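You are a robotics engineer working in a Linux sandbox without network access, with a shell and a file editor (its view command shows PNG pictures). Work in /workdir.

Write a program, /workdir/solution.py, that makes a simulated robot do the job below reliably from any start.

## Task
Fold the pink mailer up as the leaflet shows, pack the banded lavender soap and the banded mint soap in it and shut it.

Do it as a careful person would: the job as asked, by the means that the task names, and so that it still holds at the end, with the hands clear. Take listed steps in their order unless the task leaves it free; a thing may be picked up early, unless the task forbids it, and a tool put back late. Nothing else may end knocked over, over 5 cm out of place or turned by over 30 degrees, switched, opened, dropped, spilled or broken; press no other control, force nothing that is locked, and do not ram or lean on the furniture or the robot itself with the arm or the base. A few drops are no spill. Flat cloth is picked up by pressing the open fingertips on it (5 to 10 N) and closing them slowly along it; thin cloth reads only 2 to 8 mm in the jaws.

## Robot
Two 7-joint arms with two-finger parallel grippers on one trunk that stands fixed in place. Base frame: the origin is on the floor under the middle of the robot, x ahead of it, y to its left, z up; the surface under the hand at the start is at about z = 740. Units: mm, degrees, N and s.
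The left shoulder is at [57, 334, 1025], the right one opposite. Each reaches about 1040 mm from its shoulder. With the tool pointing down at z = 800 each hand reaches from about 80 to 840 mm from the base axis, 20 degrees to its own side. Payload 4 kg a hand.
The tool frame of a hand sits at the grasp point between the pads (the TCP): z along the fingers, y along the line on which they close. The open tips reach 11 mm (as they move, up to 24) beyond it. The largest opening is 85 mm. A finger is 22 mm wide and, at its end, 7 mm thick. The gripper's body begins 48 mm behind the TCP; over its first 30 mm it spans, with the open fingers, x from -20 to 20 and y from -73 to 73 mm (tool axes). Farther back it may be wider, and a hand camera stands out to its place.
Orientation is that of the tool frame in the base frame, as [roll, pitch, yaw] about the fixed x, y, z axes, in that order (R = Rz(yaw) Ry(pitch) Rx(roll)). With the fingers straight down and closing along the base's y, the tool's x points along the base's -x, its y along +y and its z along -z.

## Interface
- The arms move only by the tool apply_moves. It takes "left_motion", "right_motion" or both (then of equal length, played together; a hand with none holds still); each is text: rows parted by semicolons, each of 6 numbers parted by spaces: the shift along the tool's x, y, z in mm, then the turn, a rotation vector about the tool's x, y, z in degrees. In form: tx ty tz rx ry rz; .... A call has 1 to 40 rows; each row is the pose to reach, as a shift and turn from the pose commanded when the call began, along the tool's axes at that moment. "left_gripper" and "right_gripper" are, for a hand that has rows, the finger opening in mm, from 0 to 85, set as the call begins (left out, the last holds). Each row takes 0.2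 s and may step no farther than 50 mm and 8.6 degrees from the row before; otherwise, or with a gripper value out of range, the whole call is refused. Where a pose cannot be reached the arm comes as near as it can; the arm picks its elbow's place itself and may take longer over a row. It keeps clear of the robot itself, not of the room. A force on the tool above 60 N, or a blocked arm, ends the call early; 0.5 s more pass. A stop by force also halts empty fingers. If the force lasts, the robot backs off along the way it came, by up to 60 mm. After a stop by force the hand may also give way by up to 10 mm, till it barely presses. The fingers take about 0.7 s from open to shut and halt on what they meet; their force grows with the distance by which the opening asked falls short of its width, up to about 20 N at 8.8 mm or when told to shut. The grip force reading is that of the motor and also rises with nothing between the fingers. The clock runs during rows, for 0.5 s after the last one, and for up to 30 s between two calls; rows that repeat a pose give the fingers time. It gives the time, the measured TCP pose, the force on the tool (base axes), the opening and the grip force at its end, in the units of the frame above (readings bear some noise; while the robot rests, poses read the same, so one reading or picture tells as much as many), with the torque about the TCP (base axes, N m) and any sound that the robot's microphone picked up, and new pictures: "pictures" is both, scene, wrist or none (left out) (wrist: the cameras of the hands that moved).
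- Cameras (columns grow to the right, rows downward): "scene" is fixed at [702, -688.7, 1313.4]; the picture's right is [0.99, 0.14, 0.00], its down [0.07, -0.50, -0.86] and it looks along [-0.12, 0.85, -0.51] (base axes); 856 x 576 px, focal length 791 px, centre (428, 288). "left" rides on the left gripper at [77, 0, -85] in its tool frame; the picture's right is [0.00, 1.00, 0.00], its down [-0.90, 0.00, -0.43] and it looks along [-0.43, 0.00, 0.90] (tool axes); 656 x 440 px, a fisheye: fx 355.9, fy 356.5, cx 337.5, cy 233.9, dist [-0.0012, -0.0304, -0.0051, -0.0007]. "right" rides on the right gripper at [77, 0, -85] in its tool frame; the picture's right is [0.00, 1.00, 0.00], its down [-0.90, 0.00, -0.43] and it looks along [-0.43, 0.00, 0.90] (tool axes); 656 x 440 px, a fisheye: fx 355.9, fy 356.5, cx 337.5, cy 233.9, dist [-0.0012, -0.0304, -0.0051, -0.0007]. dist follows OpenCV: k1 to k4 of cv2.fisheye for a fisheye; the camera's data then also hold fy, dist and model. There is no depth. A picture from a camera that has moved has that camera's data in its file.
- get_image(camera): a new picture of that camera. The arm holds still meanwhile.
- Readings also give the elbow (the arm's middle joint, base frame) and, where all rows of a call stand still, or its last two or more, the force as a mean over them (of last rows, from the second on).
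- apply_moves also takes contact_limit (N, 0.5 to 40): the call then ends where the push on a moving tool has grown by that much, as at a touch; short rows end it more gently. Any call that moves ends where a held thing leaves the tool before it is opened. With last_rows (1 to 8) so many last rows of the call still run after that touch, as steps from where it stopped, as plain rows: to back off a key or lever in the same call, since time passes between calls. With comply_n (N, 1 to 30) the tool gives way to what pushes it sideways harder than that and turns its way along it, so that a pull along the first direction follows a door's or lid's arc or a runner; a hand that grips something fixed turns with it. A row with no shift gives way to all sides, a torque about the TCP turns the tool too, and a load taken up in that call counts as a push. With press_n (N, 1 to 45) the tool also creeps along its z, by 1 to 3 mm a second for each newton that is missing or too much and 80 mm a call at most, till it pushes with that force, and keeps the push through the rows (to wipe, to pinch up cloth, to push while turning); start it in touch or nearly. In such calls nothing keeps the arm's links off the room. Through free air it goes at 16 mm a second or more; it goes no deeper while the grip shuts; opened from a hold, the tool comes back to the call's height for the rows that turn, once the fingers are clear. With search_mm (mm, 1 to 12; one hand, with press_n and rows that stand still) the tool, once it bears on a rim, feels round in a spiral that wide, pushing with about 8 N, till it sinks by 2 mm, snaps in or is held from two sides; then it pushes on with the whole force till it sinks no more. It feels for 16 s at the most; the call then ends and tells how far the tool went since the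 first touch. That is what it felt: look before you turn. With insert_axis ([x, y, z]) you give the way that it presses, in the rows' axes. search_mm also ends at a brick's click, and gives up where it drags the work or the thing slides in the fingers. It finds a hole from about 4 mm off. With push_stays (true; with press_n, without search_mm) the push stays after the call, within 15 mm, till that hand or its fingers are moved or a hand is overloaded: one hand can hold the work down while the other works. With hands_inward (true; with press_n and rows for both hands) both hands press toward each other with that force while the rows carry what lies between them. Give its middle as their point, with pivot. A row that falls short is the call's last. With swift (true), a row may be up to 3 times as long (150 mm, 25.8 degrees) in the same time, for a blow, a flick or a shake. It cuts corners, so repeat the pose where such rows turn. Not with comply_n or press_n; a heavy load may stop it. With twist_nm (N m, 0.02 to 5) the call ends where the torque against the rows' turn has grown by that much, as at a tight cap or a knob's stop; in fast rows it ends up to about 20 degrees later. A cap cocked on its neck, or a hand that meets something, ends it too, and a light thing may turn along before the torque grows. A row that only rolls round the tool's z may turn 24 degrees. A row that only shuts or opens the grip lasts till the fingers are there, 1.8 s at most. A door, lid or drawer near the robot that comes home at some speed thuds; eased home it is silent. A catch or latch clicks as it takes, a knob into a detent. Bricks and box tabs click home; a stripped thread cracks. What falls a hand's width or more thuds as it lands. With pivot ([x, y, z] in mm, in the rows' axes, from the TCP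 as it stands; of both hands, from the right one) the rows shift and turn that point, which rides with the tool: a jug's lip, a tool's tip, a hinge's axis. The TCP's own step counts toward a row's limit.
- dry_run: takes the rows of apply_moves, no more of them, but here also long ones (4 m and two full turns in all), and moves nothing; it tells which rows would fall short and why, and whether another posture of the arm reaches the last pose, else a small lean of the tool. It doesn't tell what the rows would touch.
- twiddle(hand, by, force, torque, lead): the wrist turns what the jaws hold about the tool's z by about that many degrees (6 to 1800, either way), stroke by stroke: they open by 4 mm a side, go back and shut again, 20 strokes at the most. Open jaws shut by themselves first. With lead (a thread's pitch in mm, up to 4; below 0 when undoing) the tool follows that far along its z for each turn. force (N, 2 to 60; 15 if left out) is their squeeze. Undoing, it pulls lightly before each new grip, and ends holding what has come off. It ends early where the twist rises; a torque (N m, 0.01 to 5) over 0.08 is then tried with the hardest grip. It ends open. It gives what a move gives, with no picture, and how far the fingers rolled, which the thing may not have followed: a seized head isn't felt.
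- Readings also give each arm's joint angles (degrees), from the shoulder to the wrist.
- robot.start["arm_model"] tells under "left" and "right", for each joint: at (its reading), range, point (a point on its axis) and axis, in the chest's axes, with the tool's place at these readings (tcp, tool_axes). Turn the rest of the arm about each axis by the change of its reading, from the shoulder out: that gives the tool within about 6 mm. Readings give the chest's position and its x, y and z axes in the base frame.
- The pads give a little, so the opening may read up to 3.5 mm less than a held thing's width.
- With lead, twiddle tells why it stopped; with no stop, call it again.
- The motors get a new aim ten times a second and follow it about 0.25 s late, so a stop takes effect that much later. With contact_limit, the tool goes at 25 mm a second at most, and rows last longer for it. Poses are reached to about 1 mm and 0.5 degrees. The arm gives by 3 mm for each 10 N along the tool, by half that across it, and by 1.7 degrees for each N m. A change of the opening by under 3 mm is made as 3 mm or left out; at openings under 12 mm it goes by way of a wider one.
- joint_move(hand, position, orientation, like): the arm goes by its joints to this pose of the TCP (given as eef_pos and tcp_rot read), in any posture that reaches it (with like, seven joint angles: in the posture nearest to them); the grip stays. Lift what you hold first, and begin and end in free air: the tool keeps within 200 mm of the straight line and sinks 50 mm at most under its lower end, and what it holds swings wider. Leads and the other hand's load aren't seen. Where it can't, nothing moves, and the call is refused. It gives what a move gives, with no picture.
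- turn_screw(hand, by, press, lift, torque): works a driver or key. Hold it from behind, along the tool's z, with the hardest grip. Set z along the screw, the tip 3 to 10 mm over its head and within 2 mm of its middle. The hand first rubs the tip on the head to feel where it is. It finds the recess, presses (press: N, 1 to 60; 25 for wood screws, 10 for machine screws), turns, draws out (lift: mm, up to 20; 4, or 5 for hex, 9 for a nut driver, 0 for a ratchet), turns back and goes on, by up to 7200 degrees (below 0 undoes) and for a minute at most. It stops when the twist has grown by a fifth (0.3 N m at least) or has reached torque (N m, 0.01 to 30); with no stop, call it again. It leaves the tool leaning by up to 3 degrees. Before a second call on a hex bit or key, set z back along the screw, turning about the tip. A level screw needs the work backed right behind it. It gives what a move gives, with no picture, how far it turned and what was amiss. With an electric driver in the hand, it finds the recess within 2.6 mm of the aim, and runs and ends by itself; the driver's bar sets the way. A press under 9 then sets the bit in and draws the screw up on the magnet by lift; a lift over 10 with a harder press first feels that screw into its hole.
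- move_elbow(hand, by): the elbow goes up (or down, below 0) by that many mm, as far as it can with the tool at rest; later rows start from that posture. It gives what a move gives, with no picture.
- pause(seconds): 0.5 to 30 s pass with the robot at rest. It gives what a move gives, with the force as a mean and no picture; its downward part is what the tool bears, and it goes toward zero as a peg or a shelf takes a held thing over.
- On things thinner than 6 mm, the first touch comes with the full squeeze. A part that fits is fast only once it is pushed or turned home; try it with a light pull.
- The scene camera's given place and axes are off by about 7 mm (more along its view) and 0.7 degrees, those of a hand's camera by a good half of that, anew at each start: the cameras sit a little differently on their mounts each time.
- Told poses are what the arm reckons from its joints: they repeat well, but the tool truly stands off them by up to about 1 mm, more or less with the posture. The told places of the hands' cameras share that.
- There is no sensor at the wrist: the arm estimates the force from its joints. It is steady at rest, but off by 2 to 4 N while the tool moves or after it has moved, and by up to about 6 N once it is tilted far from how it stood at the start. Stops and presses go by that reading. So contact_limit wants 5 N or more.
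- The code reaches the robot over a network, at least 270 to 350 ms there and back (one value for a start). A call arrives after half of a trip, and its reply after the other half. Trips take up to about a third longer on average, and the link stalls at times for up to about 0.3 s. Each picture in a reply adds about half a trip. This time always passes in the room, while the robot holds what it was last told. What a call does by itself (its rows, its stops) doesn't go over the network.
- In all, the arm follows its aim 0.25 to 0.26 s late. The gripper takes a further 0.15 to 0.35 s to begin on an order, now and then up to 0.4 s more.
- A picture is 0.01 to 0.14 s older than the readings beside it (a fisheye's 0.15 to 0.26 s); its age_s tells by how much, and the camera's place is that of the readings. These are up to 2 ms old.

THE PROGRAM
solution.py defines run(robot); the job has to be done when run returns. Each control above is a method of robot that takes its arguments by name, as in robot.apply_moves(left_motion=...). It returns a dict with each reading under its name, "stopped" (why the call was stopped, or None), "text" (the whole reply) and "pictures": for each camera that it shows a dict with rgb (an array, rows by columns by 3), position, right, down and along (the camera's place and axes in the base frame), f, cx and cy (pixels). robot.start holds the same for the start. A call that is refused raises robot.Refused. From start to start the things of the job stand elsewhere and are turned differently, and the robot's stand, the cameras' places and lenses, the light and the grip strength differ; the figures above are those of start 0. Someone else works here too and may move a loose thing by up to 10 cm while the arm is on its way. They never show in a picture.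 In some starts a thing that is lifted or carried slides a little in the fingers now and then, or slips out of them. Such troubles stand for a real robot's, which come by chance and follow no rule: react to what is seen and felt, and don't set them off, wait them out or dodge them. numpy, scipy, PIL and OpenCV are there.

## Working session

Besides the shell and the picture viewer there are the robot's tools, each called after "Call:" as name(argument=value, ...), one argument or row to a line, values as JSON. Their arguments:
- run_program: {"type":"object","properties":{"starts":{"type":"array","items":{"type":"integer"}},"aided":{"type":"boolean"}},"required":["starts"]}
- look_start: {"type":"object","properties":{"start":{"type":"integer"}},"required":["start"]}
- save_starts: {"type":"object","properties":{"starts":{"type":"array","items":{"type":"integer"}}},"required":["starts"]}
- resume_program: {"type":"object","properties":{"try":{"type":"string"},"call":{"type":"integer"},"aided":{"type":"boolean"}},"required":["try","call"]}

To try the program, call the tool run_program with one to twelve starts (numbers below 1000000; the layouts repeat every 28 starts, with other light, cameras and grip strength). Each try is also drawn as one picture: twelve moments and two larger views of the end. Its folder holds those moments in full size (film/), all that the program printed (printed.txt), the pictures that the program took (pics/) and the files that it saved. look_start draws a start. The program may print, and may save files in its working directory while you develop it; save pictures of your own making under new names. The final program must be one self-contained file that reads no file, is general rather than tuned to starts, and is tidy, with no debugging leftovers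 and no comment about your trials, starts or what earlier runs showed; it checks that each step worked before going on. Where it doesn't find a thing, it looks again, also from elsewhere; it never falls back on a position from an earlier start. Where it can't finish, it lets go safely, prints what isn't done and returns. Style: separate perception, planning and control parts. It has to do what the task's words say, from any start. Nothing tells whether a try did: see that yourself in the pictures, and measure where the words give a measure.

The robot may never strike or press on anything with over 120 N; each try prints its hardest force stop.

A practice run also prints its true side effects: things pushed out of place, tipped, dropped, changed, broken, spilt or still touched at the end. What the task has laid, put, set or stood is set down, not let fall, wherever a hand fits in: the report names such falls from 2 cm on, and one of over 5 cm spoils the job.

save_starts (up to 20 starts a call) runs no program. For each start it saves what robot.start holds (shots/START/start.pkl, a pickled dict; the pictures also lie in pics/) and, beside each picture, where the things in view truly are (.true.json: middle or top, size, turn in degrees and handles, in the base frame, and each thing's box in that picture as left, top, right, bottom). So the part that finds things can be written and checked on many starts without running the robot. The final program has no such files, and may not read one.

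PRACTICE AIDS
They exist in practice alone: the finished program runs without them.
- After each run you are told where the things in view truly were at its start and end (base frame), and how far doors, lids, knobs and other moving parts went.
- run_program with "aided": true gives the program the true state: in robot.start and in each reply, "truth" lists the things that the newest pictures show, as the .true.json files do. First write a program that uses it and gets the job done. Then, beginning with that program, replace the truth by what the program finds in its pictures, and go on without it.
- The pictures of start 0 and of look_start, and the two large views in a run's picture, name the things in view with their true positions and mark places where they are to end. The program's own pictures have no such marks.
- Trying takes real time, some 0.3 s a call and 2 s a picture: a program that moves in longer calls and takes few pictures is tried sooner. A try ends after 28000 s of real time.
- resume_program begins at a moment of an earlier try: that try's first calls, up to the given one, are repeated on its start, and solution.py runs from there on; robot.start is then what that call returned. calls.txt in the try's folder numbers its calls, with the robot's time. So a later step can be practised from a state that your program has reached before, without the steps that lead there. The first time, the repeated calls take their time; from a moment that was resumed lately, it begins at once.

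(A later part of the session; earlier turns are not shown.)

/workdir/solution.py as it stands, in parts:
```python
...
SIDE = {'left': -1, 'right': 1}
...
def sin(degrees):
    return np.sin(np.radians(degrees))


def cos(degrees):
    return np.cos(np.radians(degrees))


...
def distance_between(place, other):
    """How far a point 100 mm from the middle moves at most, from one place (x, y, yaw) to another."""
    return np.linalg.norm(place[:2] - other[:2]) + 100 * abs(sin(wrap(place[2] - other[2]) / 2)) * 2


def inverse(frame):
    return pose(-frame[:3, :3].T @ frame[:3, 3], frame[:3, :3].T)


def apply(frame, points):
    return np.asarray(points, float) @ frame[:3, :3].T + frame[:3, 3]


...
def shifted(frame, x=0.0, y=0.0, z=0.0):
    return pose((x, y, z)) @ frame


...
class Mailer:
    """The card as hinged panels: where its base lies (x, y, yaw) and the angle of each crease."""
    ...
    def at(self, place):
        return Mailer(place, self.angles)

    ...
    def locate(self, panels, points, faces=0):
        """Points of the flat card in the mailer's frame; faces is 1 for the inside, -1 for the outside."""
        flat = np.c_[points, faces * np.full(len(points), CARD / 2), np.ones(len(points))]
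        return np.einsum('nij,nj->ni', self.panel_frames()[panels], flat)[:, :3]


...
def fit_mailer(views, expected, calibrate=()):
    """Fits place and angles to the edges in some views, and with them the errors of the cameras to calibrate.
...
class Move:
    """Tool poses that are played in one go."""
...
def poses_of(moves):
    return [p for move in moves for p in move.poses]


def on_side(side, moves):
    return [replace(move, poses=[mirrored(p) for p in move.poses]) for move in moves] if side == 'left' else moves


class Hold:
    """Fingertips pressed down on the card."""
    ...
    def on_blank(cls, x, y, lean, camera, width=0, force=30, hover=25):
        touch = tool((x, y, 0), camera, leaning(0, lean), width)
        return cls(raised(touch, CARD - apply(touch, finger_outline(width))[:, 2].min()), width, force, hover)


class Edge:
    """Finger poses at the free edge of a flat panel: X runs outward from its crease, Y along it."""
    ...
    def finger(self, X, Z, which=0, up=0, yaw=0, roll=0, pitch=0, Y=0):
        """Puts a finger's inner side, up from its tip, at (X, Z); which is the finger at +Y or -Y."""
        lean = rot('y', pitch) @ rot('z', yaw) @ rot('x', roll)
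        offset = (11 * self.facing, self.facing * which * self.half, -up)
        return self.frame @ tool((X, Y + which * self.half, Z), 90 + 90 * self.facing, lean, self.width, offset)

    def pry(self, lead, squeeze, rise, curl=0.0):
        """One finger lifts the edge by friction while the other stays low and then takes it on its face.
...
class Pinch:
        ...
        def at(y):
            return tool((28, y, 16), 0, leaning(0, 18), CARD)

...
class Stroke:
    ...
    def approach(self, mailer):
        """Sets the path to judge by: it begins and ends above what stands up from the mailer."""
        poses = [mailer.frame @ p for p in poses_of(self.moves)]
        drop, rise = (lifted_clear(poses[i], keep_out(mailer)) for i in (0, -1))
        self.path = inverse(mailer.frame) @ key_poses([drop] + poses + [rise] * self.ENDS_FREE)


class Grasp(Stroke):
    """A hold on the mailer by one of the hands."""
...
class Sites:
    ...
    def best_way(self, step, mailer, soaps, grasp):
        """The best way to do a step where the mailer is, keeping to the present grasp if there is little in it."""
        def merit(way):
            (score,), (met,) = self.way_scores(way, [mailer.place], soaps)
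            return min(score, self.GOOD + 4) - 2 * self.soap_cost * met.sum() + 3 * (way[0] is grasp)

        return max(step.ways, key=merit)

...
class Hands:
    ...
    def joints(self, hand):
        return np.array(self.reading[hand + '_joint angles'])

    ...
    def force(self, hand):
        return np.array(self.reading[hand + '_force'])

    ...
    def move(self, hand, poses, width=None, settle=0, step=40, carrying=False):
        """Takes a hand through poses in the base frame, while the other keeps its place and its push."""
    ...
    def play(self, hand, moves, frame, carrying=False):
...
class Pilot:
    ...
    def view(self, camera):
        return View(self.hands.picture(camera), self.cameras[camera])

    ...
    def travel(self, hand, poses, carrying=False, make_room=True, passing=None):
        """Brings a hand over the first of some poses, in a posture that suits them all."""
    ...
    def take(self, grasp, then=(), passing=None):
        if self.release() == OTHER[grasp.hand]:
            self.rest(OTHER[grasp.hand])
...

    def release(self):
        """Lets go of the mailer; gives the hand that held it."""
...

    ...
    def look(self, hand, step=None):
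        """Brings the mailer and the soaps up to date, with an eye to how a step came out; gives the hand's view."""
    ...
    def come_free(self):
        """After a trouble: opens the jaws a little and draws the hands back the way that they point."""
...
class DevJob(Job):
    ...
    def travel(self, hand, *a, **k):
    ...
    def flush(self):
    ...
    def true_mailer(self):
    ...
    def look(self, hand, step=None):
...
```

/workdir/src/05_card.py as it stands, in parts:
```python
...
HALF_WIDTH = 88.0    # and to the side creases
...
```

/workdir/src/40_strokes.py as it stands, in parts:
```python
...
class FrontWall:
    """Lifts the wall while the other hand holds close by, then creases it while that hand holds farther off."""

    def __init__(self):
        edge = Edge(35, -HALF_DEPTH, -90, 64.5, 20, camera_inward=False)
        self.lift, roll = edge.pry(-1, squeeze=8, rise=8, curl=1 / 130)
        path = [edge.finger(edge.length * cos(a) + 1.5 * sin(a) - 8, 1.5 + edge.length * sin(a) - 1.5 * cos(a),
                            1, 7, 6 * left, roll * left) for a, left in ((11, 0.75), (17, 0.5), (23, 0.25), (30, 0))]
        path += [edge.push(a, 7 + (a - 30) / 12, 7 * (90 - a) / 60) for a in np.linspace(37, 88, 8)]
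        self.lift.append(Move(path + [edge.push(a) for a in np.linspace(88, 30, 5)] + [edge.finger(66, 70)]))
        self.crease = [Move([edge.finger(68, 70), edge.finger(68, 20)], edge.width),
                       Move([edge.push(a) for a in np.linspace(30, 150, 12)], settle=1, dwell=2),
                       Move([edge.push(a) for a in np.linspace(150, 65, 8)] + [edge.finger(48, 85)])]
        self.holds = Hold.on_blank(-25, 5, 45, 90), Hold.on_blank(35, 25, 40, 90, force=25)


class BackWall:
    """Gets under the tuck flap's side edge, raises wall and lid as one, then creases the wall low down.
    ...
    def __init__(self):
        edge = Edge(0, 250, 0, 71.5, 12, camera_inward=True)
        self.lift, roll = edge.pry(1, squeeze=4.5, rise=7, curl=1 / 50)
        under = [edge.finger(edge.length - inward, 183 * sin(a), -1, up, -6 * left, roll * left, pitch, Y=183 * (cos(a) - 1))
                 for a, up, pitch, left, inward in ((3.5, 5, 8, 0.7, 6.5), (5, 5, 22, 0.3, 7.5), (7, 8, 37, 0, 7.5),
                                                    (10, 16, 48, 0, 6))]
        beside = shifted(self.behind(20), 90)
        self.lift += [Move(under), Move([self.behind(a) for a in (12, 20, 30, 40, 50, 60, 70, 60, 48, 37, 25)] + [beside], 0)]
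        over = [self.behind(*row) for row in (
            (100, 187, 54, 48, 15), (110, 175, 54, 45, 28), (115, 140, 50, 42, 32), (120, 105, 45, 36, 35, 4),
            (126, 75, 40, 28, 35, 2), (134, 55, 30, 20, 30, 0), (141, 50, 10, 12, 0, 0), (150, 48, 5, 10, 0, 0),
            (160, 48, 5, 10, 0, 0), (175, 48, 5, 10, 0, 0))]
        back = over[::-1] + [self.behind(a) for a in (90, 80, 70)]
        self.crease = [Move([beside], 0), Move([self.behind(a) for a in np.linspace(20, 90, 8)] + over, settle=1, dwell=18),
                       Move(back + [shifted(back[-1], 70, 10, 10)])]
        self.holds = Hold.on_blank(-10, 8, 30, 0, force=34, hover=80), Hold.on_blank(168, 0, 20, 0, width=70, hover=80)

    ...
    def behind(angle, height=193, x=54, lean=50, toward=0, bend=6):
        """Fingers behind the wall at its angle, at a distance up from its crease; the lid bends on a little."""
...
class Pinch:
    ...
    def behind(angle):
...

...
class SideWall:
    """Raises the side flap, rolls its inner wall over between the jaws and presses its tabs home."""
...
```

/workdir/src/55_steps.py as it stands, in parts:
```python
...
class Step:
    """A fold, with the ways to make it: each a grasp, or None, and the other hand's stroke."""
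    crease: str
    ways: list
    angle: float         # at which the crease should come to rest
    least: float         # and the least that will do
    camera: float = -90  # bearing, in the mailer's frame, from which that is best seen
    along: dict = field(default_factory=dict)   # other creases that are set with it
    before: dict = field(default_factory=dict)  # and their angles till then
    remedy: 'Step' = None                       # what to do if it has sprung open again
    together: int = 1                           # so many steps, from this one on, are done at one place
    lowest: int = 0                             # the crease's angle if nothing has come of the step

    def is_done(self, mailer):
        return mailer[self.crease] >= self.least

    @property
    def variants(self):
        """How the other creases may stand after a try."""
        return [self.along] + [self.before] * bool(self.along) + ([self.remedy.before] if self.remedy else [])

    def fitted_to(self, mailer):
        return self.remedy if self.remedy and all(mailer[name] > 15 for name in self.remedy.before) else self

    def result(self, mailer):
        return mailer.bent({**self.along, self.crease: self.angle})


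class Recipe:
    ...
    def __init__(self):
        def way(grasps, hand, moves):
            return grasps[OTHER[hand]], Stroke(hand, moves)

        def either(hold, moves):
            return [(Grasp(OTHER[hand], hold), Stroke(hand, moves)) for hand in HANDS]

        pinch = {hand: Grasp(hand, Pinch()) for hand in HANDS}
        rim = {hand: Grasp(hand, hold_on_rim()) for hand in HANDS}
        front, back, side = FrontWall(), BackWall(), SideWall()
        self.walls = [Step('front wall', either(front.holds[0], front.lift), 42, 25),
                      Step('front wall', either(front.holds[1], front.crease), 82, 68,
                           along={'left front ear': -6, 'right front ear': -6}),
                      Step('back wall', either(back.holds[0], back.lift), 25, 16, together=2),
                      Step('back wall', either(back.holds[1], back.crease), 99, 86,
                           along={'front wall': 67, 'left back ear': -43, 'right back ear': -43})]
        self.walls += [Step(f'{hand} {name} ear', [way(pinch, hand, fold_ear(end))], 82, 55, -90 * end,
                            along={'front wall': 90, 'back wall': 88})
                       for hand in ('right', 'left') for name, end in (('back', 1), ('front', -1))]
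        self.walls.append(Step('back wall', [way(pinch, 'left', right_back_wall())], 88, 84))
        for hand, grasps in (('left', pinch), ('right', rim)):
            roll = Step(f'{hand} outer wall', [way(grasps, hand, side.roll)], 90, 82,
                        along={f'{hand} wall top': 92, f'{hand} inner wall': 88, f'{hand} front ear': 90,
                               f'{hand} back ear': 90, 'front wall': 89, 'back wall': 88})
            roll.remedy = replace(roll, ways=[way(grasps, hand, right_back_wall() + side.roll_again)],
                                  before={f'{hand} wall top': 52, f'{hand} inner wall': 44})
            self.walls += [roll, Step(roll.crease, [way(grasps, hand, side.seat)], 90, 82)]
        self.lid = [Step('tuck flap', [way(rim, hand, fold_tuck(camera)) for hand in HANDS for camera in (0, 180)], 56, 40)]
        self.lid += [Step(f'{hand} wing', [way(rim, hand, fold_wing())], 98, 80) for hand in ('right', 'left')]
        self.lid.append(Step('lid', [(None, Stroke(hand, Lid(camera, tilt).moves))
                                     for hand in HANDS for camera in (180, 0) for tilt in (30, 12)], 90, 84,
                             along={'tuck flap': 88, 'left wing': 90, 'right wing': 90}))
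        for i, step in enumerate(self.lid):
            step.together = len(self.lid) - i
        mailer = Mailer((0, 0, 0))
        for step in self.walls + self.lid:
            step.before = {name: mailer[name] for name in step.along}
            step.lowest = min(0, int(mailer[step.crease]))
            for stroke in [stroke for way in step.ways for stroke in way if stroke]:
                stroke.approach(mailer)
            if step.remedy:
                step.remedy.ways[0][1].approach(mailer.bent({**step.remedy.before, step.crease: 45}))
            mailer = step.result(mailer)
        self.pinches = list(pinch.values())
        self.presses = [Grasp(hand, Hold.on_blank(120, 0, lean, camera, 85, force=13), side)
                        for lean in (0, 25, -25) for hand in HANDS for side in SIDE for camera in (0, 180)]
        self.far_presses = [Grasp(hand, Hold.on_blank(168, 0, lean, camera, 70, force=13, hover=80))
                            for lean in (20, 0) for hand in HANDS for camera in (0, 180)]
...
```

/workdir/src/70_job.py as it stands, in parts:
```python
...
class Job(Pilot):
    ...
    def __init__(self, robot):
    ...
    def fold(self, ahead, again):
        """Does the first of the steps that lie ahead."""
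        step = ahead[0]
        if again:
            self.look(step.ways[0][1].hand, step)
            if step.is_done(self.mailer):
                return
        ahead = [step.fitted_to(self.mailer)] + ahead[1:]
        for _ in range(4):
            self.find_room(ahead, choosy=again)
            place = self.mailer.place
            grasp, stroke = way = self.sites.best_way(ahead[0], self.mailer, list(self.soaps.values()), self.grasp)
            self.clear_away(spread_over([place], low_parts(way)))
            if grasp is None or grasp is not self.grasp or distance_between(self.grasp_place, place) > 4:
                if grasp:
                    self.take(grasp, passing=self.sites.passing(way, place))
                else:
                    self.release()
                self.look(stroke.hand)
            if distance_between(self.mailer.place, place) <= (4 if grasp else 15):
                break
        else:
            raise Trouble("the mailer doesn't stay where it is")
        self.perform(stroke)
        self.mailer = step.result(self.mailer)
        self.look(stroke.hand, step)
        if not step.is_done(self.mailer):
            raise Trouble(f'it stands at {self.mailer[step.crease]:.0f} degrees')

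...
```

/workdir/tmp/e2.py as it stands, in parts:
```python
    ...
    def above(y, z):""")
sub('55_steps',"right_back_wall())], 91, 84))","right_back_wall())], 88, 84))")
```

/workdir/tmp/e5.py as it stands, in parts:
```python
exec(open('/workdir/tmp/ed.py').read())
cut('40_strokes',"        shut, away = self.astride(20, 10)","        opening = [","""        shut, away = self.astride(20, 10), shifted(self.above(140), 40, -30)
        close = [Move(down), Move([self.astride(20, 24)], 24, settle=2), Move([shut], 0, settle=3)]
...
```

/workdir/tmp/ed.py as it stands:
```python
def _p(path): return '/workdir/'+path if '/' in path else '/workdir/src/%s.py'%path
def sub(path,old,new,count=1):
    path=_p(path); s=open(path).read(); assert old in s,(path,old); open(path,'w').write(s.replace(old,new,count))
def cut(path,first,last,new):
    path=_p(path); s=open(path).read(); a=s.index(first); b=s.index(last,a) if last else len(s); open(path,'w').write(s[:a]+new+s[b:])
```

View /workdir/runs/079_start345/film.png

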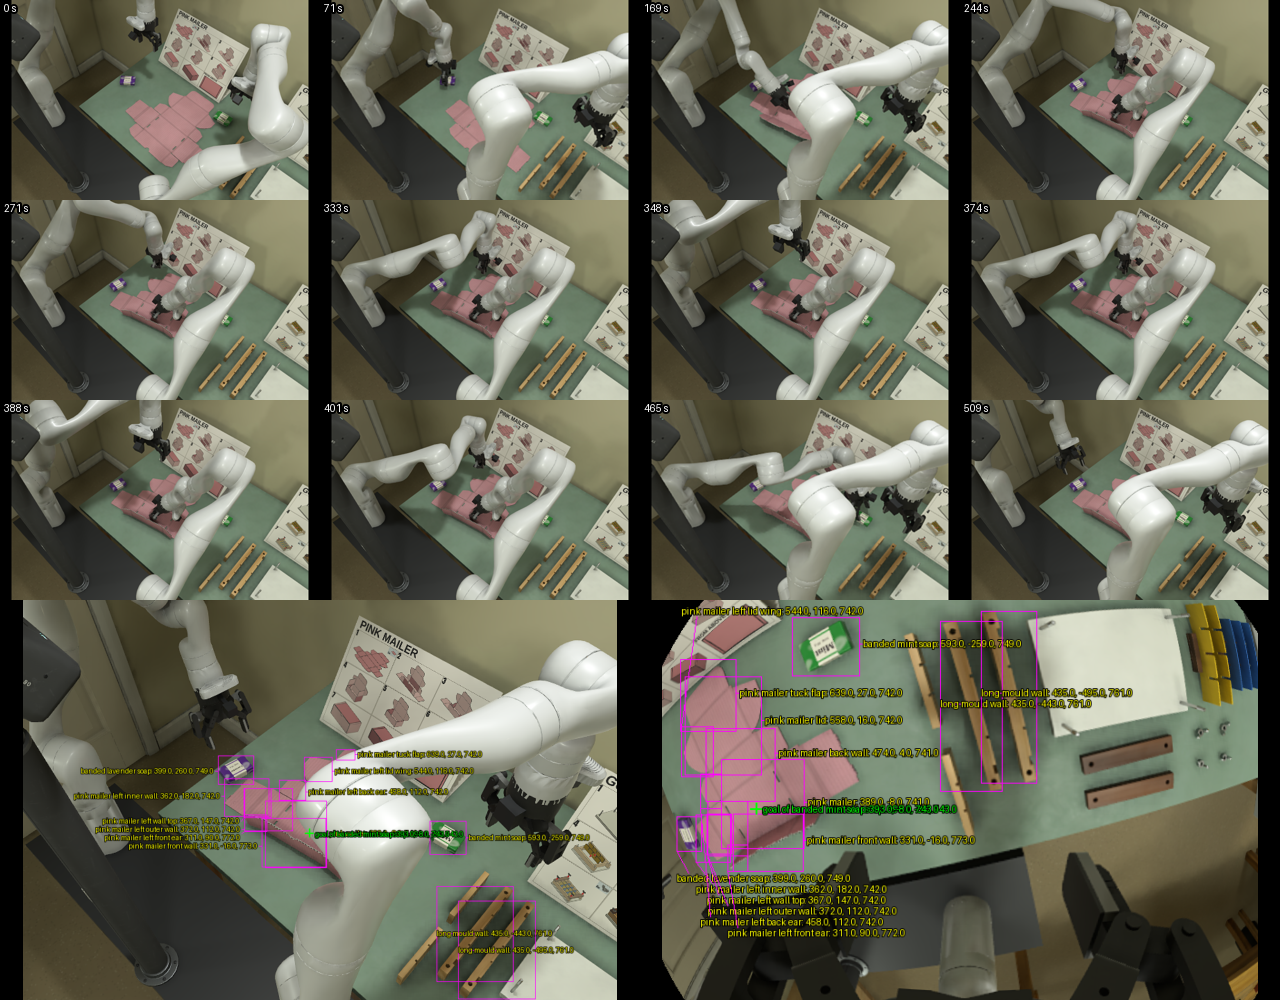

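```bash
cd /workdir && cat > tmp/x17.py <<'EOF'
def experiment(J):
    H=J.hands; step=J.recipe.walls[2]
    J.release(); J.look('left'); J.flush()
    def edge(side):
        t=J.true_mailer(); p=t.locate(np.array([Mailer.NAMES.index('tuck flap')]),np.array([[71.5*side,250.]]))[0]
        m,_,_=fit_mailer([J.view('scene')],t.at(J.mailer.place)); t=J.true_mailer(); p=t.locate(np.array([Mailer.NAMES.index('tuck flap')]),np.array([[71.5*side,250.]]))[0]
        q=apply(inverse(J.mailer.frame),apply(m.frame,(71.5*side,250,0))); return 'x%.1f z%.1f'%(71.5-q[0]*side,p[2]-1.5)
    g0,stroke=J.sites.best_way(step,J.mailer,[],None); hand=stroke.hand; o=g0.hand; side=SIDE[hand]
    def moves(squeeze,follow):
        edge = Edge(0, 250, 0, 71.5, 12, camera_inward=True)
        lift, roll = edge.pry(1, squeeze=squeeze, rise=7, curl=follow/49)
        d=squeeze+follow-5.5
        under = [edge.finger(edge.length - inward-d, 183 * sin(a), -1, up, -6 * left, roll * left, pitch, Y=183 * (cos(a) - 1))
                 for a, up, pitch, left, inward in ((3.5, 5, 8, 0.7, 6.5), (5, 5, 22, 0.3, 7.5), (7, 8, 37, 0, 7.5),(10, 16, 48, 0, 6))]
        return on_side(hand,lift+[Move(under)])
    for w,y,trials in ((36,6,((6,1),(7.5,1),(9,1),(6,3),(10.5,1),(4.5,4))),(0,8,((7.5,1),(9,1),(6,3)))):
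        g=Grasp(o,Hold.on_blank(-10,y,30,0,width=w,force=34,hover=80)); g.approach(J.mailer)
        for sq,fo in trials:
            try:
                if J.grasp is not g or distance_between(J.grasp_place,J.mailer.place)>4: J.take(g)
                J.look(hand); F=J.mailer.frame; M=moves(sq,fo); out=[]
                J.travel(hand,[F@p for p in poses_of(stroke.moves)]); q0=H.joints(o); l0=H.joints(hand)
                for i,m in enumerate(M):
                    l1=H.joints(hand)
                    try: H.play(hand,[m],F)
                    finally: out.append(edge(side)+' Fo%.0f'%np.linalg.norm(H.force(o)))
                ln='dq %s l1 %s dl %s'%((H.joints(o)-q0).round(),l1.round(),(H.joints(hand)-l1).round())
                p=M[2].poses[-1]
                H.move(hand,[F@x for x in M[3].poses[::-1]]+[F@p,F@shifted(p,25*side),F@shifted(p,25*side,0,60)]); out.append(edge(side))
                print('w',w,'sq',sq,fo,' | '.join(out),ln,*J.line,flush=True); J.line=[]
            except Trouble as t:
                print(t,out,'dq',H.joints(o)-q0,'dl',H.joints(hand)-l1,H.force(o),H.force(hand)); J.come_free()
EOF
./mk runs/078_start345/state_079.pkl tmp/x17.py && python -c "import ast;ast.parse(open('solution.py').read())"
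```

```text
(no output)
```

Call:
resume_program(
  try="078_start345",
  call=79,
  aided=true,
)

```text
start 345: the program ran to its end; ended at 515 s after 186 calls; force stops 4, the hardest at 60 N; side effects: mailer is still touched; picture: runs/080_start345/film.png
truly, at the start (base frame, mm): pink mailer middle [356.0, -108.0, 741.0], turned -92.0 degrees; banded lavender soap middle [453.0, 244.0, 749.0], turned -52.0 degrees; pink mailer inside top [360.0, -108.0, 743.0], turned -92.0 degrees; banded mint soap middle [593.0, -259.0, 749.0], turned 95.0 degrees; short mould wall middle [490.0, -387.0, 761.0], turned 180.0 degrees; long mould wall middle [435.0, -443.0, 761.0], turned 180.0 degrees; pink mailer right lid wing middle [525.0, -214.0, 741.0], turned to 0.0 degrees (shut 90.0, open 0.0); pink mailer left lid wing middle [531.0, -13.0, 741.0], turned to 0.0 degrees (shut 90.0, open 0.0); long mould wall middle [435.0, -495.0, 761.0], turned 180.0 degrees; pink mailer right back ear middle [438.0, -220.0, 741.0], turned to 0.0 degrees (shut 90.0, open 0.0); pink mailer left back ear middle [445.0, -2.0, 741.0], turned to 0.0 degrees (shut 90.0, open 0.0); pink mailer left inner wall middle [362.0, 84.0, 741.0], turned to 0.0 degrees (shut 90.0, open 0.0); leaflet middle [761.0, 16.0, 873.0], turned -92.0 degrees; pink mailer left wall top middle [361.0, 48.0, 741.0], turned to 0.0 degrees (shut 90.0, open 0.0); pink mailer right inner wall middle [350.0, -300.0, 741.0], turned to 0.0 degrees (shut 90.0, open 0.0); short mould wall middle [315.0, -387.0, 761.0], turned 180.0 degrees
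truly, at the end (base frame, mm): pink mailer middle [393.0, -11.0, 741.0], turned -96.0 degrees; banded lavender soap middle [399.0, 260.0, 749.0], turned 169.0 degrees; pink mailer inside top [397.0, -11.0, 743.0], turned -96.0 degrees; banded mint soap middle [593.0, -259.0, 749.0], turned 95.0 degrees; pink mailer front wall middle [335.0, -4.0, 773.0], turned to 81.5 degrees (shut 90.0, open 0.0); pink mailer back wall middle [479.0, -20.0, 742.0], turned to 0.7 degrees (shut 90.0, open 0.0); pink mailer left lid wing middle [574.0, 71.0, 744.0], turned to 0.1 degrees (shut 90.0, open 0.0); pink mailer left outer wall middle [406.0, 110.0, 742.0], turned to 0.1 degrees (shut 90.0, open 0.0); pink mailer right outer wall middle [380.0, -131.0, 742.0], turned to 0.4 degrees (shut 90.0, open 0.0); pink mailer left front ear middle [342.0, 104.0, 772.0], turned to -10.2 degrees (shut 90.0, open 0.0); pink mailer right front ear middle [319.0, -112.0, 772.0], turned to -10.2 degrees (shut 90.0, open 0.0); pink mailer left back ear middle [489.0, 88.0, 742.0], turned to 0.0 degrees (shut 90.0, open 0.0); leaflet middle [774.0, 14.0, 873.0], turned -91.0 degrees; pink mailer right back ear middle [466.0, -128.0, 742.0], turned to 0.2 degrees (shut 90.0, open 0.0); pink mailer tuck flap middle [644.0, -38.0, 747.0], turned to 0.8 degrees (shut 90.0, open 0.0); pink mailer lid middle [563.0, -29.0, 744.0], turned to 1.2 degrees (shut 90.0, open 0.0)
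truly, parts that move: pink mailer right lid wing turns from 90 (shut) to 0 (open) degrees: 0 at the start, 0 to 0.1 on the way, 0.1 at the end; pink mailer left lid wing turns from 90 (shut) to 0 (open) degrees: 0 at the start, 0 to 0.2 on the way, 0.1 at the end; pink mailer right back ear turns from 90 (shut) to 0 (open) degrees: 0 at the start, 0 to 0.2 on the way, 0.2 at the end; pink mailer left back ear turns from 90 (shut) to 0 (open) degrees: 0 at the start, 0 to 0.1 on the way, 0 at the end; pink mailer left inner wall turns from 90 (shut) to 0 (open) degrees: 0 at the start, -0.1 to 0 on the way, -0.1 at the end; pink mailer left wall top turns from 90 (shut) to 0 (open) degrees: 0 at the start, -0.1 to 0 on the way, -0.1 at the end; pink mailer right inner wall turns from 90 (shut) to 0 (open) degrees: 0 at the start, -0.1 to 0 on the way, -0.1 at the end; pink mailer left outer wall turns from 90 (shut) to 0 (open) degrees: 0.1 at the start, 0.1 to 0.6 on the way, 0.1 at the end
n the tool passed its limit at 60 N (the readings are from after the stop); the commanded pose is now the measured one ['x-0.2 z0.0 Fo34', 'x0.3 z0.0 Fo34', 'x3.7 z4.6 Fo34', 'x10.1 z0.2 Fo5'] dq [-0.6 -0.1 -0.2  0.  -0.1  0.3  0.2] dl [-25.1  -3.9 -22.9   0.3 -10.2   1.8  23.7] [-1.  -3.3  3. ] [ 1.9 -0.3 -2. ]
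w 36 sq 10.5 1 x-0.0 z0.2 Fo34 | x4.5 z0.0 Fo35 | x6.7 z3.8 Fo36 | x16.5 z32.9 Fo35 | x16.2 z0.1 dq [-0. -0.  0.  0. -0. -0.  0.] l1 [ 53.  60.  48.  84. -47.  43.  85.] dl [-44.   2. -35.  -2. -28.  19.  51.] L108l e(-1.8 1.3 -0.4) STOP[116] stopped in row 4 (right hand): the force on the tool passed its limit  G120r H[-4 -5 34]>[-2 -2 34]/13x1 L128l e(-1.6 2.2 -0.5) STOP[136] stopped in row 5 (right hand): the force on the tool passed its limit  G140r H[-2 -4 34]>[-2 -2 34]/13x1 L148l e(-1.5 2.0 -0.2) rtl4(r6) STOP[157] stopped in row 5 (right hand): the force on the tool passed its limit  G161r H[-2 -6 32]>[-2 -1 34]/15x2 L170l e(-1.9 2.0 -0.5) rtl4(r6)
stopped in row 4 (right hand): the force on the tool passed its limit at 60 N (the readings are from after the stop); the commanded pose is now the measured one ['x0.2 z0.1 Fo34', 'x0.4 z0.0 Fo33', 'x3.4 z4.5 Fo33', 'x5.7 z0.1 Fo3'] dq [-0.2 -0.1 -0.1  0.1 -0.3  0.1 -0.1] dl [-7.5 -4.  -6.3 -0.3 -2.9  2.8  7.8] [-1.8 -2.4  1.3] [3.6 0.7 0.7]
w 0 sq 7.5 1 x-0.3 z0.1 Fo35 | x2.1 z0.0 Fo37 | x4.0 z4.0 Fo37 | x11.3 z34.5 Fo37 | x10.8 z5.0 dq [ 0. -0.  0.  0.  0. -0.  0.] l1 [ 60.  70.  69.  82. -68.  58.  99.] dl [-37.  -1. -28.  -5. -23.  26.  37.] STOP[183] stopped in row 3 (right hand): the held thing left the tool; the comma G184r H[-3 -3 29]>[-2 -2 33]/16x1 L192l e(-2.6 1.4 -0.8) rtl-1(r1) STOP[201] stopped in row 4 (right hand): the force on the tool passed its limit  G205r H[-3 -6 29]>[-3 -2 35]/16x1 L214l e(-2.5 1.7 -0.1) rtl-3(r-1)
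w 0 sq 9 1 x0.0 z5.0 Fo37 | x2.6 z4.8 Fo36 | x4.9 z10.4 Fo37 | x10.1 z36.5 Fo36 | x9.7 z6.5 dq [ 0. -0.  0.  0.  0.  0.  0.] l1 [ 60.  71.  70.  80. -69.  59. 100.] dl [-36.  -0. -28.  -7. -22.  26.  35.] L231l e(-2.4 1.5 -0.5) rtl-6(r-4)
w 0 sq 6 3 x-0.0 z5.6 Fo34 | x0.0 z5.3 Fo34 | x3.8 z9.3 Fo34 | x9.1 z37.6 Fo33 | x8.8 z5.5 dq [ 0. -0.  0.  0.  0.  0.  0.] l1 [ 60.  71.  69.  79. -69.  59. 102.] dl [-36.   0. -28.  -9. -20.  26.  32.] G244r H[-3 -5 31]>[-3 -2 34]/15x1 L253l e(-2.2 2.0 -0.6) rtl-8(r-6)
FW82 BW1 L1 TF1 LOW0 LWT-0 LIW-0 LFE-10 LBE0 LW0 ROW0 RWT-0 RIW-0 RFE-10 RBE0 RW0
calls 265 sim 514 real 420 {'apply_moves': [111, 252], 'joint_move': [14, 59]}
```

```bash
cd /workdir && python - <<'EOF'
exec(open('tmp/ed.py').read())
sub('40_strokes',"edge.pry(1, squeeze=4.5, rise=7, curl=1 / 50)","edge.pry(1, squeeze=6.5, rise=7, curl=1 / 17)")
sub('40_strokes',"""((3.5, 5, 8, 0.7, 6.5), (5, 5, 22, 0.3, 7.5), (7, 8, 37, 0, 7.5),
                                                    (10, 16, 48, 0, 6))]""","""((3.5, 5, 8, 0.7, 10.5), (5, 5, 22, 0.3, 11.5), (7, 8, 37, 0, 11.5),
                                                    (10, 16, 48, 0, 10))]""")
sub('40_strokes',"""        self.lift += [Move(under), Move([self.behind(a) for a in (12, 20, 30, 40, 50, 60, 70, 60, 48, 37, 25)] + [beside], 0)]
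""","""        swing = [self.behind(a, x=50) for a in (12, 20, 30, 40, 50, 60, 70, 60, 48, 37, 25)]
        self.lift += [Move(under), Move(swing + [beside], 0)]
""")
sub('40_strokes',"""    def __init__(self):
        edge = Edge(HALF_WIDTH, 0, 0, 134, 12, camera_inward=True)
        self.lift, roll = edge.pry(1, squeeze=4, rise=7)
        under = [edge.finger(edge.length * cos(a) - inward, edge.length * sin(a), -1, up, -6 * left, roll * left, pitch)
                 for a, up, pitch, left, inward in ((4.5, 5, 8, 0.7, 4), (7, 5, 20, 0.3, 3.5), (11, 8, 32, 0, 3),
                                                    (17, 14, 40, 0, 2))]
""","""    def __init__(self, squeeze):
        edge = Edge(HALF_WIDTH, 0, 0, 134, 12, camera_inward=True)
        self.lift, roll = edge.pry(1, squeeze, rise=7)
        under = [edge.finger(edge.length * cos(a) - squeeze * share, edge.length * sin(a), -1, up, -6 * left, roll * left, pitch)
                 for a, up, pitch, left, share in ((4.5, 5, 8, 0.7, 1), (7, 5, 20, 0.3, 0.88), (11, 8, 32, 0, 0.75),
                                                   (17, 14, 40, 0, 0.5))]
""")
sub('55_steps',"""    remedy: 'Step' = None                       # what to do if it has sprung open again
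""","""    firmer: 'Step' = None                       # what to do if the panel has stayed down
    remedy: 'Step' = None                       # and if it has sprung open again
""")
sub('55_steps',"""    def fitted_to(self, mailer):
        return self.remedy if self.remedy and all(mailer[name] > 15 for name in self.remedy.before) else self
""","""    def second_try(self, mailer):
        sprung = self.remedy and all(mailer[name] > 15 for name in self.remedy.before)
        return self.remedy if sprung else self.firmer or self
""")
sub('55_steps',"front, back, side = FrontWall(), BackWall(), SideWall()","front, back, side, firmly = FrontWall(), BackWall(), SideWall(squeeze=4), SideWall(squeeze=6)")
sub('55_steps',"""            self.walls += [roll, Step""","""            roll.firmer = replace(roll, ways=[way(grasps, hand, firmly.roll)])
            self.walls += [roll, Step""")
sub('55_steps',"""            for stroke in [stroke for way in step.ways for stroke in way if stroke]:
""","""            for stroke in [stroke for way in step.ways + (step.firmer or step).ways for stroke in way if stroke]:
""")
sub('70_job',"""        ahead = [step.fitted_to(self.mailer)] + ahead[1:]
""","""            ahead = [step.second_try(self.mailer)] + ahead[1:]
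""")
EOF
sed -n 58,90p src/70_job.py; (python dev/dry.py 15 > tmp/d1.txt 2>&1 &); python dev/dry.py 24; sleep 3; cat tmp/d1.txt
```

```text
    # ------------------------------------------------------------------------------------- folding

    def fold(self, ahead, again):
        """Does the first of the steps that lie ahead."""
        step = ahead[0]
        if again:
            self.look(step.ways[0][1].hand, step)
            if step.is_done(self.mailer):
                return
            ahead = [step.second_try(self.mailer)] + ahead[1:]
        for _ in range(4):
            self.find_room(ahead, choosy=again)
            place = self.mailer.place
            grasp, stroke = way = self.sites.best_way(ahead[0], self.mailer, list(self.soaps.values()), self.grasp)
            self.clear_away(spread_over([place], low_parts(way)))
            if grasp is None or grasp is not self.grasp or distance_between(self.grasp_place, place) > 4:
                if grasp:
                    self.take(grasp, passing=self.sites.passing(way, place))
                else:
                    self.release()
                self.look(stroke.hand)
            if distance_between(self.mailer.place, place) <= (4 if grasp else 15):
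                break
        else:
            raise Trouble("the mailer doesn't stay where it is")
        self.perform(stroke)
        self.mailer = step.result(self.mailer)
        self.look(stroke.hand, step)
        if not step.is_done(self.mailer):
            raise Trouble(f'it stands at {self.mailer[step.crease]:.0f} degrees')

    def find_room(self, steps, choosy=False):
== 24 [674.  13. 103.] sim 1313 cpu 37 jm [40, 275]: Pr [674 11 103]>[625 -64 48] Pl [625 -21 75]>[579 -86 25] Pl [600 -85 50]>[552 -104  -6] Pr [562 -121  22]>[518 -102 -37] Pr [514 -127  -8]>[499 -104 -46] Pr [491 -121 -27]>[489 -106 -46] Pr [484 -116 -36]>[486 -100 -54] Pl [479 -108 -45]>[484 -92 -62] Pl [491 -94 -57]>[500 -60 -90] l [510 -73 -74]>[500 -60 -90] l [499 -63 -84]>[540 -60 -80] pickm r t50 sc1 rtr2(j11 x2) rtr2(sw21) ok
== 15 [567.   9. -48.] sim 1123 cpu 40 jm [40, 282]: r [568  6 -43]>[500  0 -120] l [501  3 -123]>[520  0 -100] l [520  0 -99]>[640 -60 -60] rtl-0(r12 sw25 x2) rtl3(r12 sw23) l [640 -60 -60]>[520 30 -80] pickm l t35 s78 rtl2(r11 sw25) pickm l t8 sc12 l [520 30 -80]>[540 -30 -80] !420l:room=-1 ok
```

```bash
cd /workdir && ./mk && python -c "import ast;ast.parse(open('solution.py').read())" && cp -r src keep/src_081
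```

```text
(no output)
```

Call:
run_program(
  starts=[351,360],
)

```text
start 351: the program ran to its end; ended at 1278 s after 466 calls; force stops 0; side effects: none; picture: runs/081_start351/film.png
truly, at the start (base frame, mm): pink mailer middle [572.0, 7.0, 741.0], turned -47.0 degrees; banded lavender soap middle [512.0, 309.0, 749.0], turned 172.0 degrees; pink mailer inside top [575.0, 10.0, 743.0], turned -47.0 degrees; banded mint soap middle [837.0, 33.0, 749.0], turned -72.0 degrees; pink mailer left inner wall middle [442.0, 148.0, 741.0], turned to 0.0 degrees (shut 90.0, open 0.0); pink mailer left wall top middle [465.0, 122.0, 741.0], turned to 0.0 degrees (shut 90.0, open 0.0); pink mailer left back ear middle [561.0, 145.0, 741.0], turned to 0.0 degrees (shut 90.0, open 0.0); pink mailer left outer wall middle [490.0, 96.0, 741.0], turned to -0.0 degrees (shut 90.0, open 0.0); pink mailer left lid wing middle [629.0, 197.0, 741.0], turned to 0.0 degrees (shut 90.0, open 0.0); pink mailer left front ear middle [435.0, 29.0, 741.0], turned to -0.0 degrees (shut 90.0, open 0.0); pink mailer front wall middle [508.0, -51.0, 741.0], turned to 0.0 degrees (shut 90.0, open 0.0); pink mailer back wall middle [635.0, 66.0, 741.0], turned to -0.0 degrees (shut 90.0, open 0.0); pink mailer right front ear middle [583.0, -131.0, 741.0], turned to -0.0 degrees (shut 90.0, open 0.0); pink mailer lid middle [698.0, 123.0, 741.0], turned to -0.0 degrees (shut 90.0, open 0.0); leaflet middle [825.0, 310.0, 873.0], turned -42.0 degrees; pink mailer tuck flap middle [757.0, 178.0, 741.0], turned to -0.0 degrees (shut 90.0, open 0.0)
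truly, at the end (base frame, mm): 
truly, parts that move: pink mailer left inner wall turns from 90 (shut) to 0 (open) degrees: 0 at the start, 0 to 124.1 on the way, 89.4 at the end; pink mailer left wall top turns from 90 (shut) to 0 (open) degrees: 0 at the start, -1 to 90.4 on the way, 90 at the end; pink mailer left back ear turns from 90 (shut) to 0 (open) degrees: 0 at the start, -73 to 149.7 on the way, 90 at the end; pink mailer left outer wall turns from 90 (shut) to 0 (open) degrees: -0 at the start, -0 to 90.5 on the way, 89.6 at the end; pink mailer left lid wing turns from 90 (shut) to 0 (open) degrees: 0 at the start, -8.3 to 172 on the way, 101.3 at the end; pink mailer left front ear turns from 90 (shut) to 0 (open) degrees: -0 at the start, -24.7 to 139.8 on the way, 86.1 at the end; pink mailer front wall turns from 90 (shut) to 0 (open) degrees: 0 at the start, 0 to 145.6 on the way, 89.2 at the end; pink mailer back wall turns from 90 (shut) to 0 (open) degrees: -0 at the start, -0 to 160.8 on the way, 91.1 at the end
[0 0s] finding the things: [572.2   7.2 -47.8]  l [512. 312.  82.] m [834.  34.  18.]
[18 47s] front wall: G18r H[-6 -5 16]>[-2 -1 30]/21x2 L26l  S26l L35l FW=39 
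[35 88s] front wall: G37l H[-4  2 15]>[-2  1 25]/15x2 L46r  S46r L55r FW=81 
[55 140s] back wall: G56l L64r  slidel [574.   9. -49.]>[480.  -0. -90.] L69r  G71l H[-3  4 27]>[-2  2 33]/16x1 L78r  S78r L89r BW=24 
[89 220s] back wall: G90l H[-6  3 24]>[-3 -1 31]/15x3 L100r  S100r L109r BW=99 
[109 280s] right back ear: STOP[110] stopped in row 3 (left hand): the held thing left the tool; the comman G111l L120r  S120r L131r RBE=82 
[131 344s] right front ear: S131r L141r RFE=82 
[141 380s] left back ear: G144r L154l  S154l L165l LBE=82 
[165 460s] left front ear: S165l L175l LFE=82 
[175 496s] back wall: S175l L185l BW=93 
[185 526s] left outer wall: S185l STOP[191] stopped in row 11 (left hand): the held thing left the tool; the comma L205l LOW=47 
Trouble in folding the left outer wall: it stands at 47 degrees
[207 582s] left outer wall: L210l LOW=47  G210l L221r  slidel [485.  -0. -89.]>[520.  -0. -90.] L226r  G230r L240l  S240l L262l LOW=87 
[262 739s] left outer wall: S262l heard:click, click L271l LOW=87 
[271 762s] right outer wall: G274l H[ 0  2 14]>[-2  2 24]/14x1 L284r  S284r STOP[291] stopped in row 10 (right hand): the held thing left the tool; the comm heard:click, click L304r ROW=87 
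[304 846s] right outer wall: S304r L313r ROW=87 
[313 868s] packing the lavender soap: STOP[314] stopped in row 2 (left hand): the held thing left the tool; the comman pick l l t8 s50 sc14 w50 L336l 
[336 920s] packing the mint soap: pick m l t35 s78 sc14 w78 pick m l t8 s50 sc14 w50 L372l 
[372 1000s] tuck flap: G372r H[-6 -2 23]>[-1  0 24]/14x2 L381l  S381l L395l TF=53 
[395 1066s] right wing: STOP[396] stopped in row 2 (right hand): the held thing left the tool; the comma G399l H[-1  0 11]>[-3  2 26]/17x1 L409r  S409r L419r RW=102 
[419 1144s] left wing: STOP[420] stopped in row 2 (left hand): the held thing left the tool; the comman G423r H[-3 -1 18]>[-3 -2 24]/13x1 L433l  S433l L444l LW=99 
[444 1222s] lid: STOP[445] stopped in row 2 (right hand): the held thing left the tool; the comma L450l  S450l STOP[456] stopped in row 5 (left hand): the held thing left the tool; the comman L464l L=89 
[464 1266s] taking the hands away:
The mailer is folded, packed and shut.
calls 466 sim 1278 real 1745 {'apply_moves': [332, 919], 'joint_move': [36, 278], 'pause': [11, 77]}

start 360: the program ran to its end; ended at 1488 s after 557 calls; force stops 0; side effects: none; picture: runs/081_start360/film.png
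truly, at the start (base frame, mm): pink mailer middle [674.0, 11.0, 741.0], turned 103.0 degrees; banded lavender soap middle [565.0, 241.0, 749.0], turned 38.0 degrees; pink mailer inside top [670.0, 10.0, 743.0], turned 103.0 degrees; banded mint soap middle [897.0, 29.0, 749.0], turned 16.0 degrees; pink mailer left lid wing middle [531.0, -126.0, 741.0], turned to 0.0 degrees (shut 90.0, open 0.0); pink mailer right inner wall middle [630.0, 198.0, 741.0], turned to 0.0 degrees (shut 90.0, open 0.0); pink mailer left back ear middle [617.0, -114.0, 741.0], turned to 0.0 degrees (shut 90.0, open 0.0); pink mailer right back ear middle [566.0, 98.0, 741.0], turned to 0.0 degrees (shut 90.0, open 0.0); pink mailer right lid wing middle [484.0, 70.0, 741.0], turned to 0.0 degrees (shut 90.0, open 0.0); pink mailer right wall top middle [638.0, 164.0, 741.0], turned to 0.0 degrees (shut 90.0, open 0.0); pink mailer lid middle [507.0, -28.0, 741.0], turned to -0.0 degrees (shut 90.0, open 0.0); pink mailer tuck flap middle [428.0, -47.0, 741.0], turned to -0.0 degrees (shut 90.0, open 0.0); pink mailer right outer wall middle [646.0, 129.0, 741.0], turned to -0.0 degrees (shut 90.0, open 0.0); pink mailer back wall middle [590.0, -9.0, 741.0], turned to -0.0 degrees (shut 90.0, open 0.0); pink mailer left wall top middle [710.0, -141.0, 741.0], turned to 0.0 degrees (shut 90.0, open 0.0); pink mailer left inner wall middle [719.0, -176.0, 741.0], turned to 0.0 degrees (shut 90.0, open 0.0)
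truly, at the end (base frame, mm): 
truly, parts that move: pink mailer left lid wing turns from 90 (shut) to 0 (open) degrees: 0 at the start, -6.3 to 172 on the way, 101.3 at the end; pink mailer right inner wall turns from 90 (shut) to 0 (open) degrees: 0 at the start, 0 to 108.7 on the way, 86.5 at the end; pink mailer left back ear turns from 90 (shut) to 0 (open) degrees: 0 at the start, -73.3 to 147.6 on the way, 89.5 at the end; pink mailer right back ear turns from 90 (shut) to 0 (open) degrees: 0 at the start, -73.3 to 149.5 on the way, 89.5 at the end; pink mailer right lid wing turns from 90 (shut) to 0 (open) degrees: 0 at the start, -13.1 to 172 on the way, 101.4 at the end; pink mailer right wall top turns from 90 (shut) to 0 (open) degrees: 0 at the start, -1.3 to 99.1 on the way, 92.9 at the end; pink mailer lid turns from 90 (shut) to 0 (open) degrees: -0 at the start, -6.6 to 90.5 on the way, 90.5 at the end; pink mailer tuck flap turns from 90 (shut) to 0 (open) degrees: -0 at the start, -0 to 113.3 on the way, 89.1 at the end
-2 28]>[-2  1 33]/17x3 L126l  S126l L136l BW=22 
[136 336s] back wall: G137r H[-6 -1 16]>[-3 -1 30]/21x5 L148l  S148l L158l BW=99 
[158 400s] right back ear: STOP[159] stopped in row 3 (right hand): the held thing left the tool; the comma G160r L171l  slider [ 512. -112.  -45.]>[540. -60. -80.] L176l  G179l L189r  S189r L200r RBE=86 
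[200 525s] right front ear: S200r L210r RFE=82 
[210 557s] left back ear: G213r L222l  S222l L233l LBE=84 
[233 625s] left front ear: S233l L243l LFE=82 
[243 657s] back wall: S243l L253l BW=93 
[253 685s] left outer wall: S253l STOP[259] stopped in row 10 (left hand): the held thing left the tool; the comma L273l LOW=49 
Trouble in folding the left outer wall: it stands at 49 degrees
[275 737s] left outer wall: L278l LOW=48  G278l L289r  slidel [542. -60. -78.]>[540. -60. -90.] L294r  G297r L307l  S307l heard:click, click L329l LOW=87 
[329 891s] left outer wall: G331r L339l  S339l L348l LOW=88 
[348 930s] right outer wall: G351l H[-3  2 16]>[-3  2 22]/13x1 L361r  S361r STOP[367] stopped in row 10 (right hand): the held thing left the tool; the comm heard:click, click L380r ROW=87 
[380 1012s] right outer wall: STOP[381] stopped in row 2 (left hand): the held thing left the tool; the comman G383l H[-3  2 14]>[-3  0 25]/15x2 L392r  S392r L401r ROW=88 
[401 1051s] packing the lavender soap: STOP[402] stopped in row 2 (left hand): the held thing left the tool; the comman pick l l t8 s50 sc14 w50 L424l 
[424 1102s] packing the mint soap: pick m r t50 s50 sc2 w50 pick m r t8 s50 sc14 w50 STOP[455] stopped in row 18 (right hand): the force on the tool changed by as mu STOP[456] stopped in row 2 (right hand): the force on the tool changed by as muc L462r 
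[462 1199s] tuck flap: G462r H[-4 -1 17]>[-3 -1 24]/13x1 L471l  S471l L485l TF=57 
[485 1271s] right wing: STOP[486] stopped in row 2 (right hand): the held thing left the tool; the comma G489l H[-5 -1 16]>[-3  0 23]/13x2 L500r  S500r L511r RW=98 
[511 1350s] left wing: STOP[512] stopped in row 2 (left hand): the held thing left the tool; the comman G515r H[ 0  1 17]>[-1 -1 24]/13x1 L525l  S525l L535l LW=99 
[535 1432s] lid: STOP[536] stopped in row 2 (right hand): the held thing left the tool; the comma L541l  S541l STOP[547] stopped in row 5 (left hand): the held thing left the tool; the comman L555l L=88 
[555 1476s] taking the hands away:
The mailer is folded, packed and shut.
calls 557 sim 1488 real 1935 {'apply_moves': [407, 1203], 'joint_move': [28, 198], 'pause': [11, 77]}
```

```bash
cd /workdir && head -8 runs/081_start360/printed.txt | cut -c1-900; python - <<'EOF'
import cv2,numpy as np
a=[cv2.imread('runs/081_start%d/film.png'%s) for s in (351,360)]
cv2.imwrite('tmp/a.png',np.vstack([x[600:] for x in a]))
EOF
```

```text
[0 0s] finding the things: [675.   11.8 103.5]  l [ 563.  242. -231.] m [ 895.   32. -253.]
[18 49s] front wall: G18r H[-4 -3 10]>[-2 -3 12]/9x1 L25l  slidePr [674.  12. 104.]>[626. -63.  48.] L31r  G31l H[ 1  1 11]>[ 1  1 11]/7x0 L38r  slidePl [636. -53.  65.]>[ 576. -104.    9.] L44l  G44l H[-3  0  7]>[-3  1 14]/12x1 L51r  slidePl [ 601. -111.   31.]>[547. -95. -31.] L57l  G57r H[-3  0 12]>[-3  0 12]/7x0 L63l  slidePr [ 560. -127.   -3.]>[523. -96. -61.] L69r  G69r H[-3  1 10]>[-3  0 13]/9x1 L76l  slidePr [ 521. -126.  -32.]>[ 516. -104.  -50.] L82r  G82r H[-6 -4 20]>[-3 -3 29]/15x1 L89l  S89l L98l FW=38 
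[98 262s] front wall: G99r H[-6 -3 15]>[ 0  0 23]/14x2 L107l  S107l L116l FW=80 
[116 294s] back wall: G117r H[-8 -2 28]>[-2  1 33]/17x3 L126l  S126l L136l BW=22 
[136 336s] back wall: G137r H[-6 -1 16]>[-3 -1 30]/21x5 L148l  S148l L158l BW=99 
[158 400s] right back ear: STOP[159] stopped in row 3 (right hand): the held thing left the tool; the comma G160r L171l  slider [ 512. -112.  -45.]>[540. -60. -80.] L176l  G179l L189r  S189r L200r RBE=86 
[200 525s] right front ear: S200r L210r RFE=82 
[210 557s] left back ear: G213r L222l  S222l L233l LBE=84 
```

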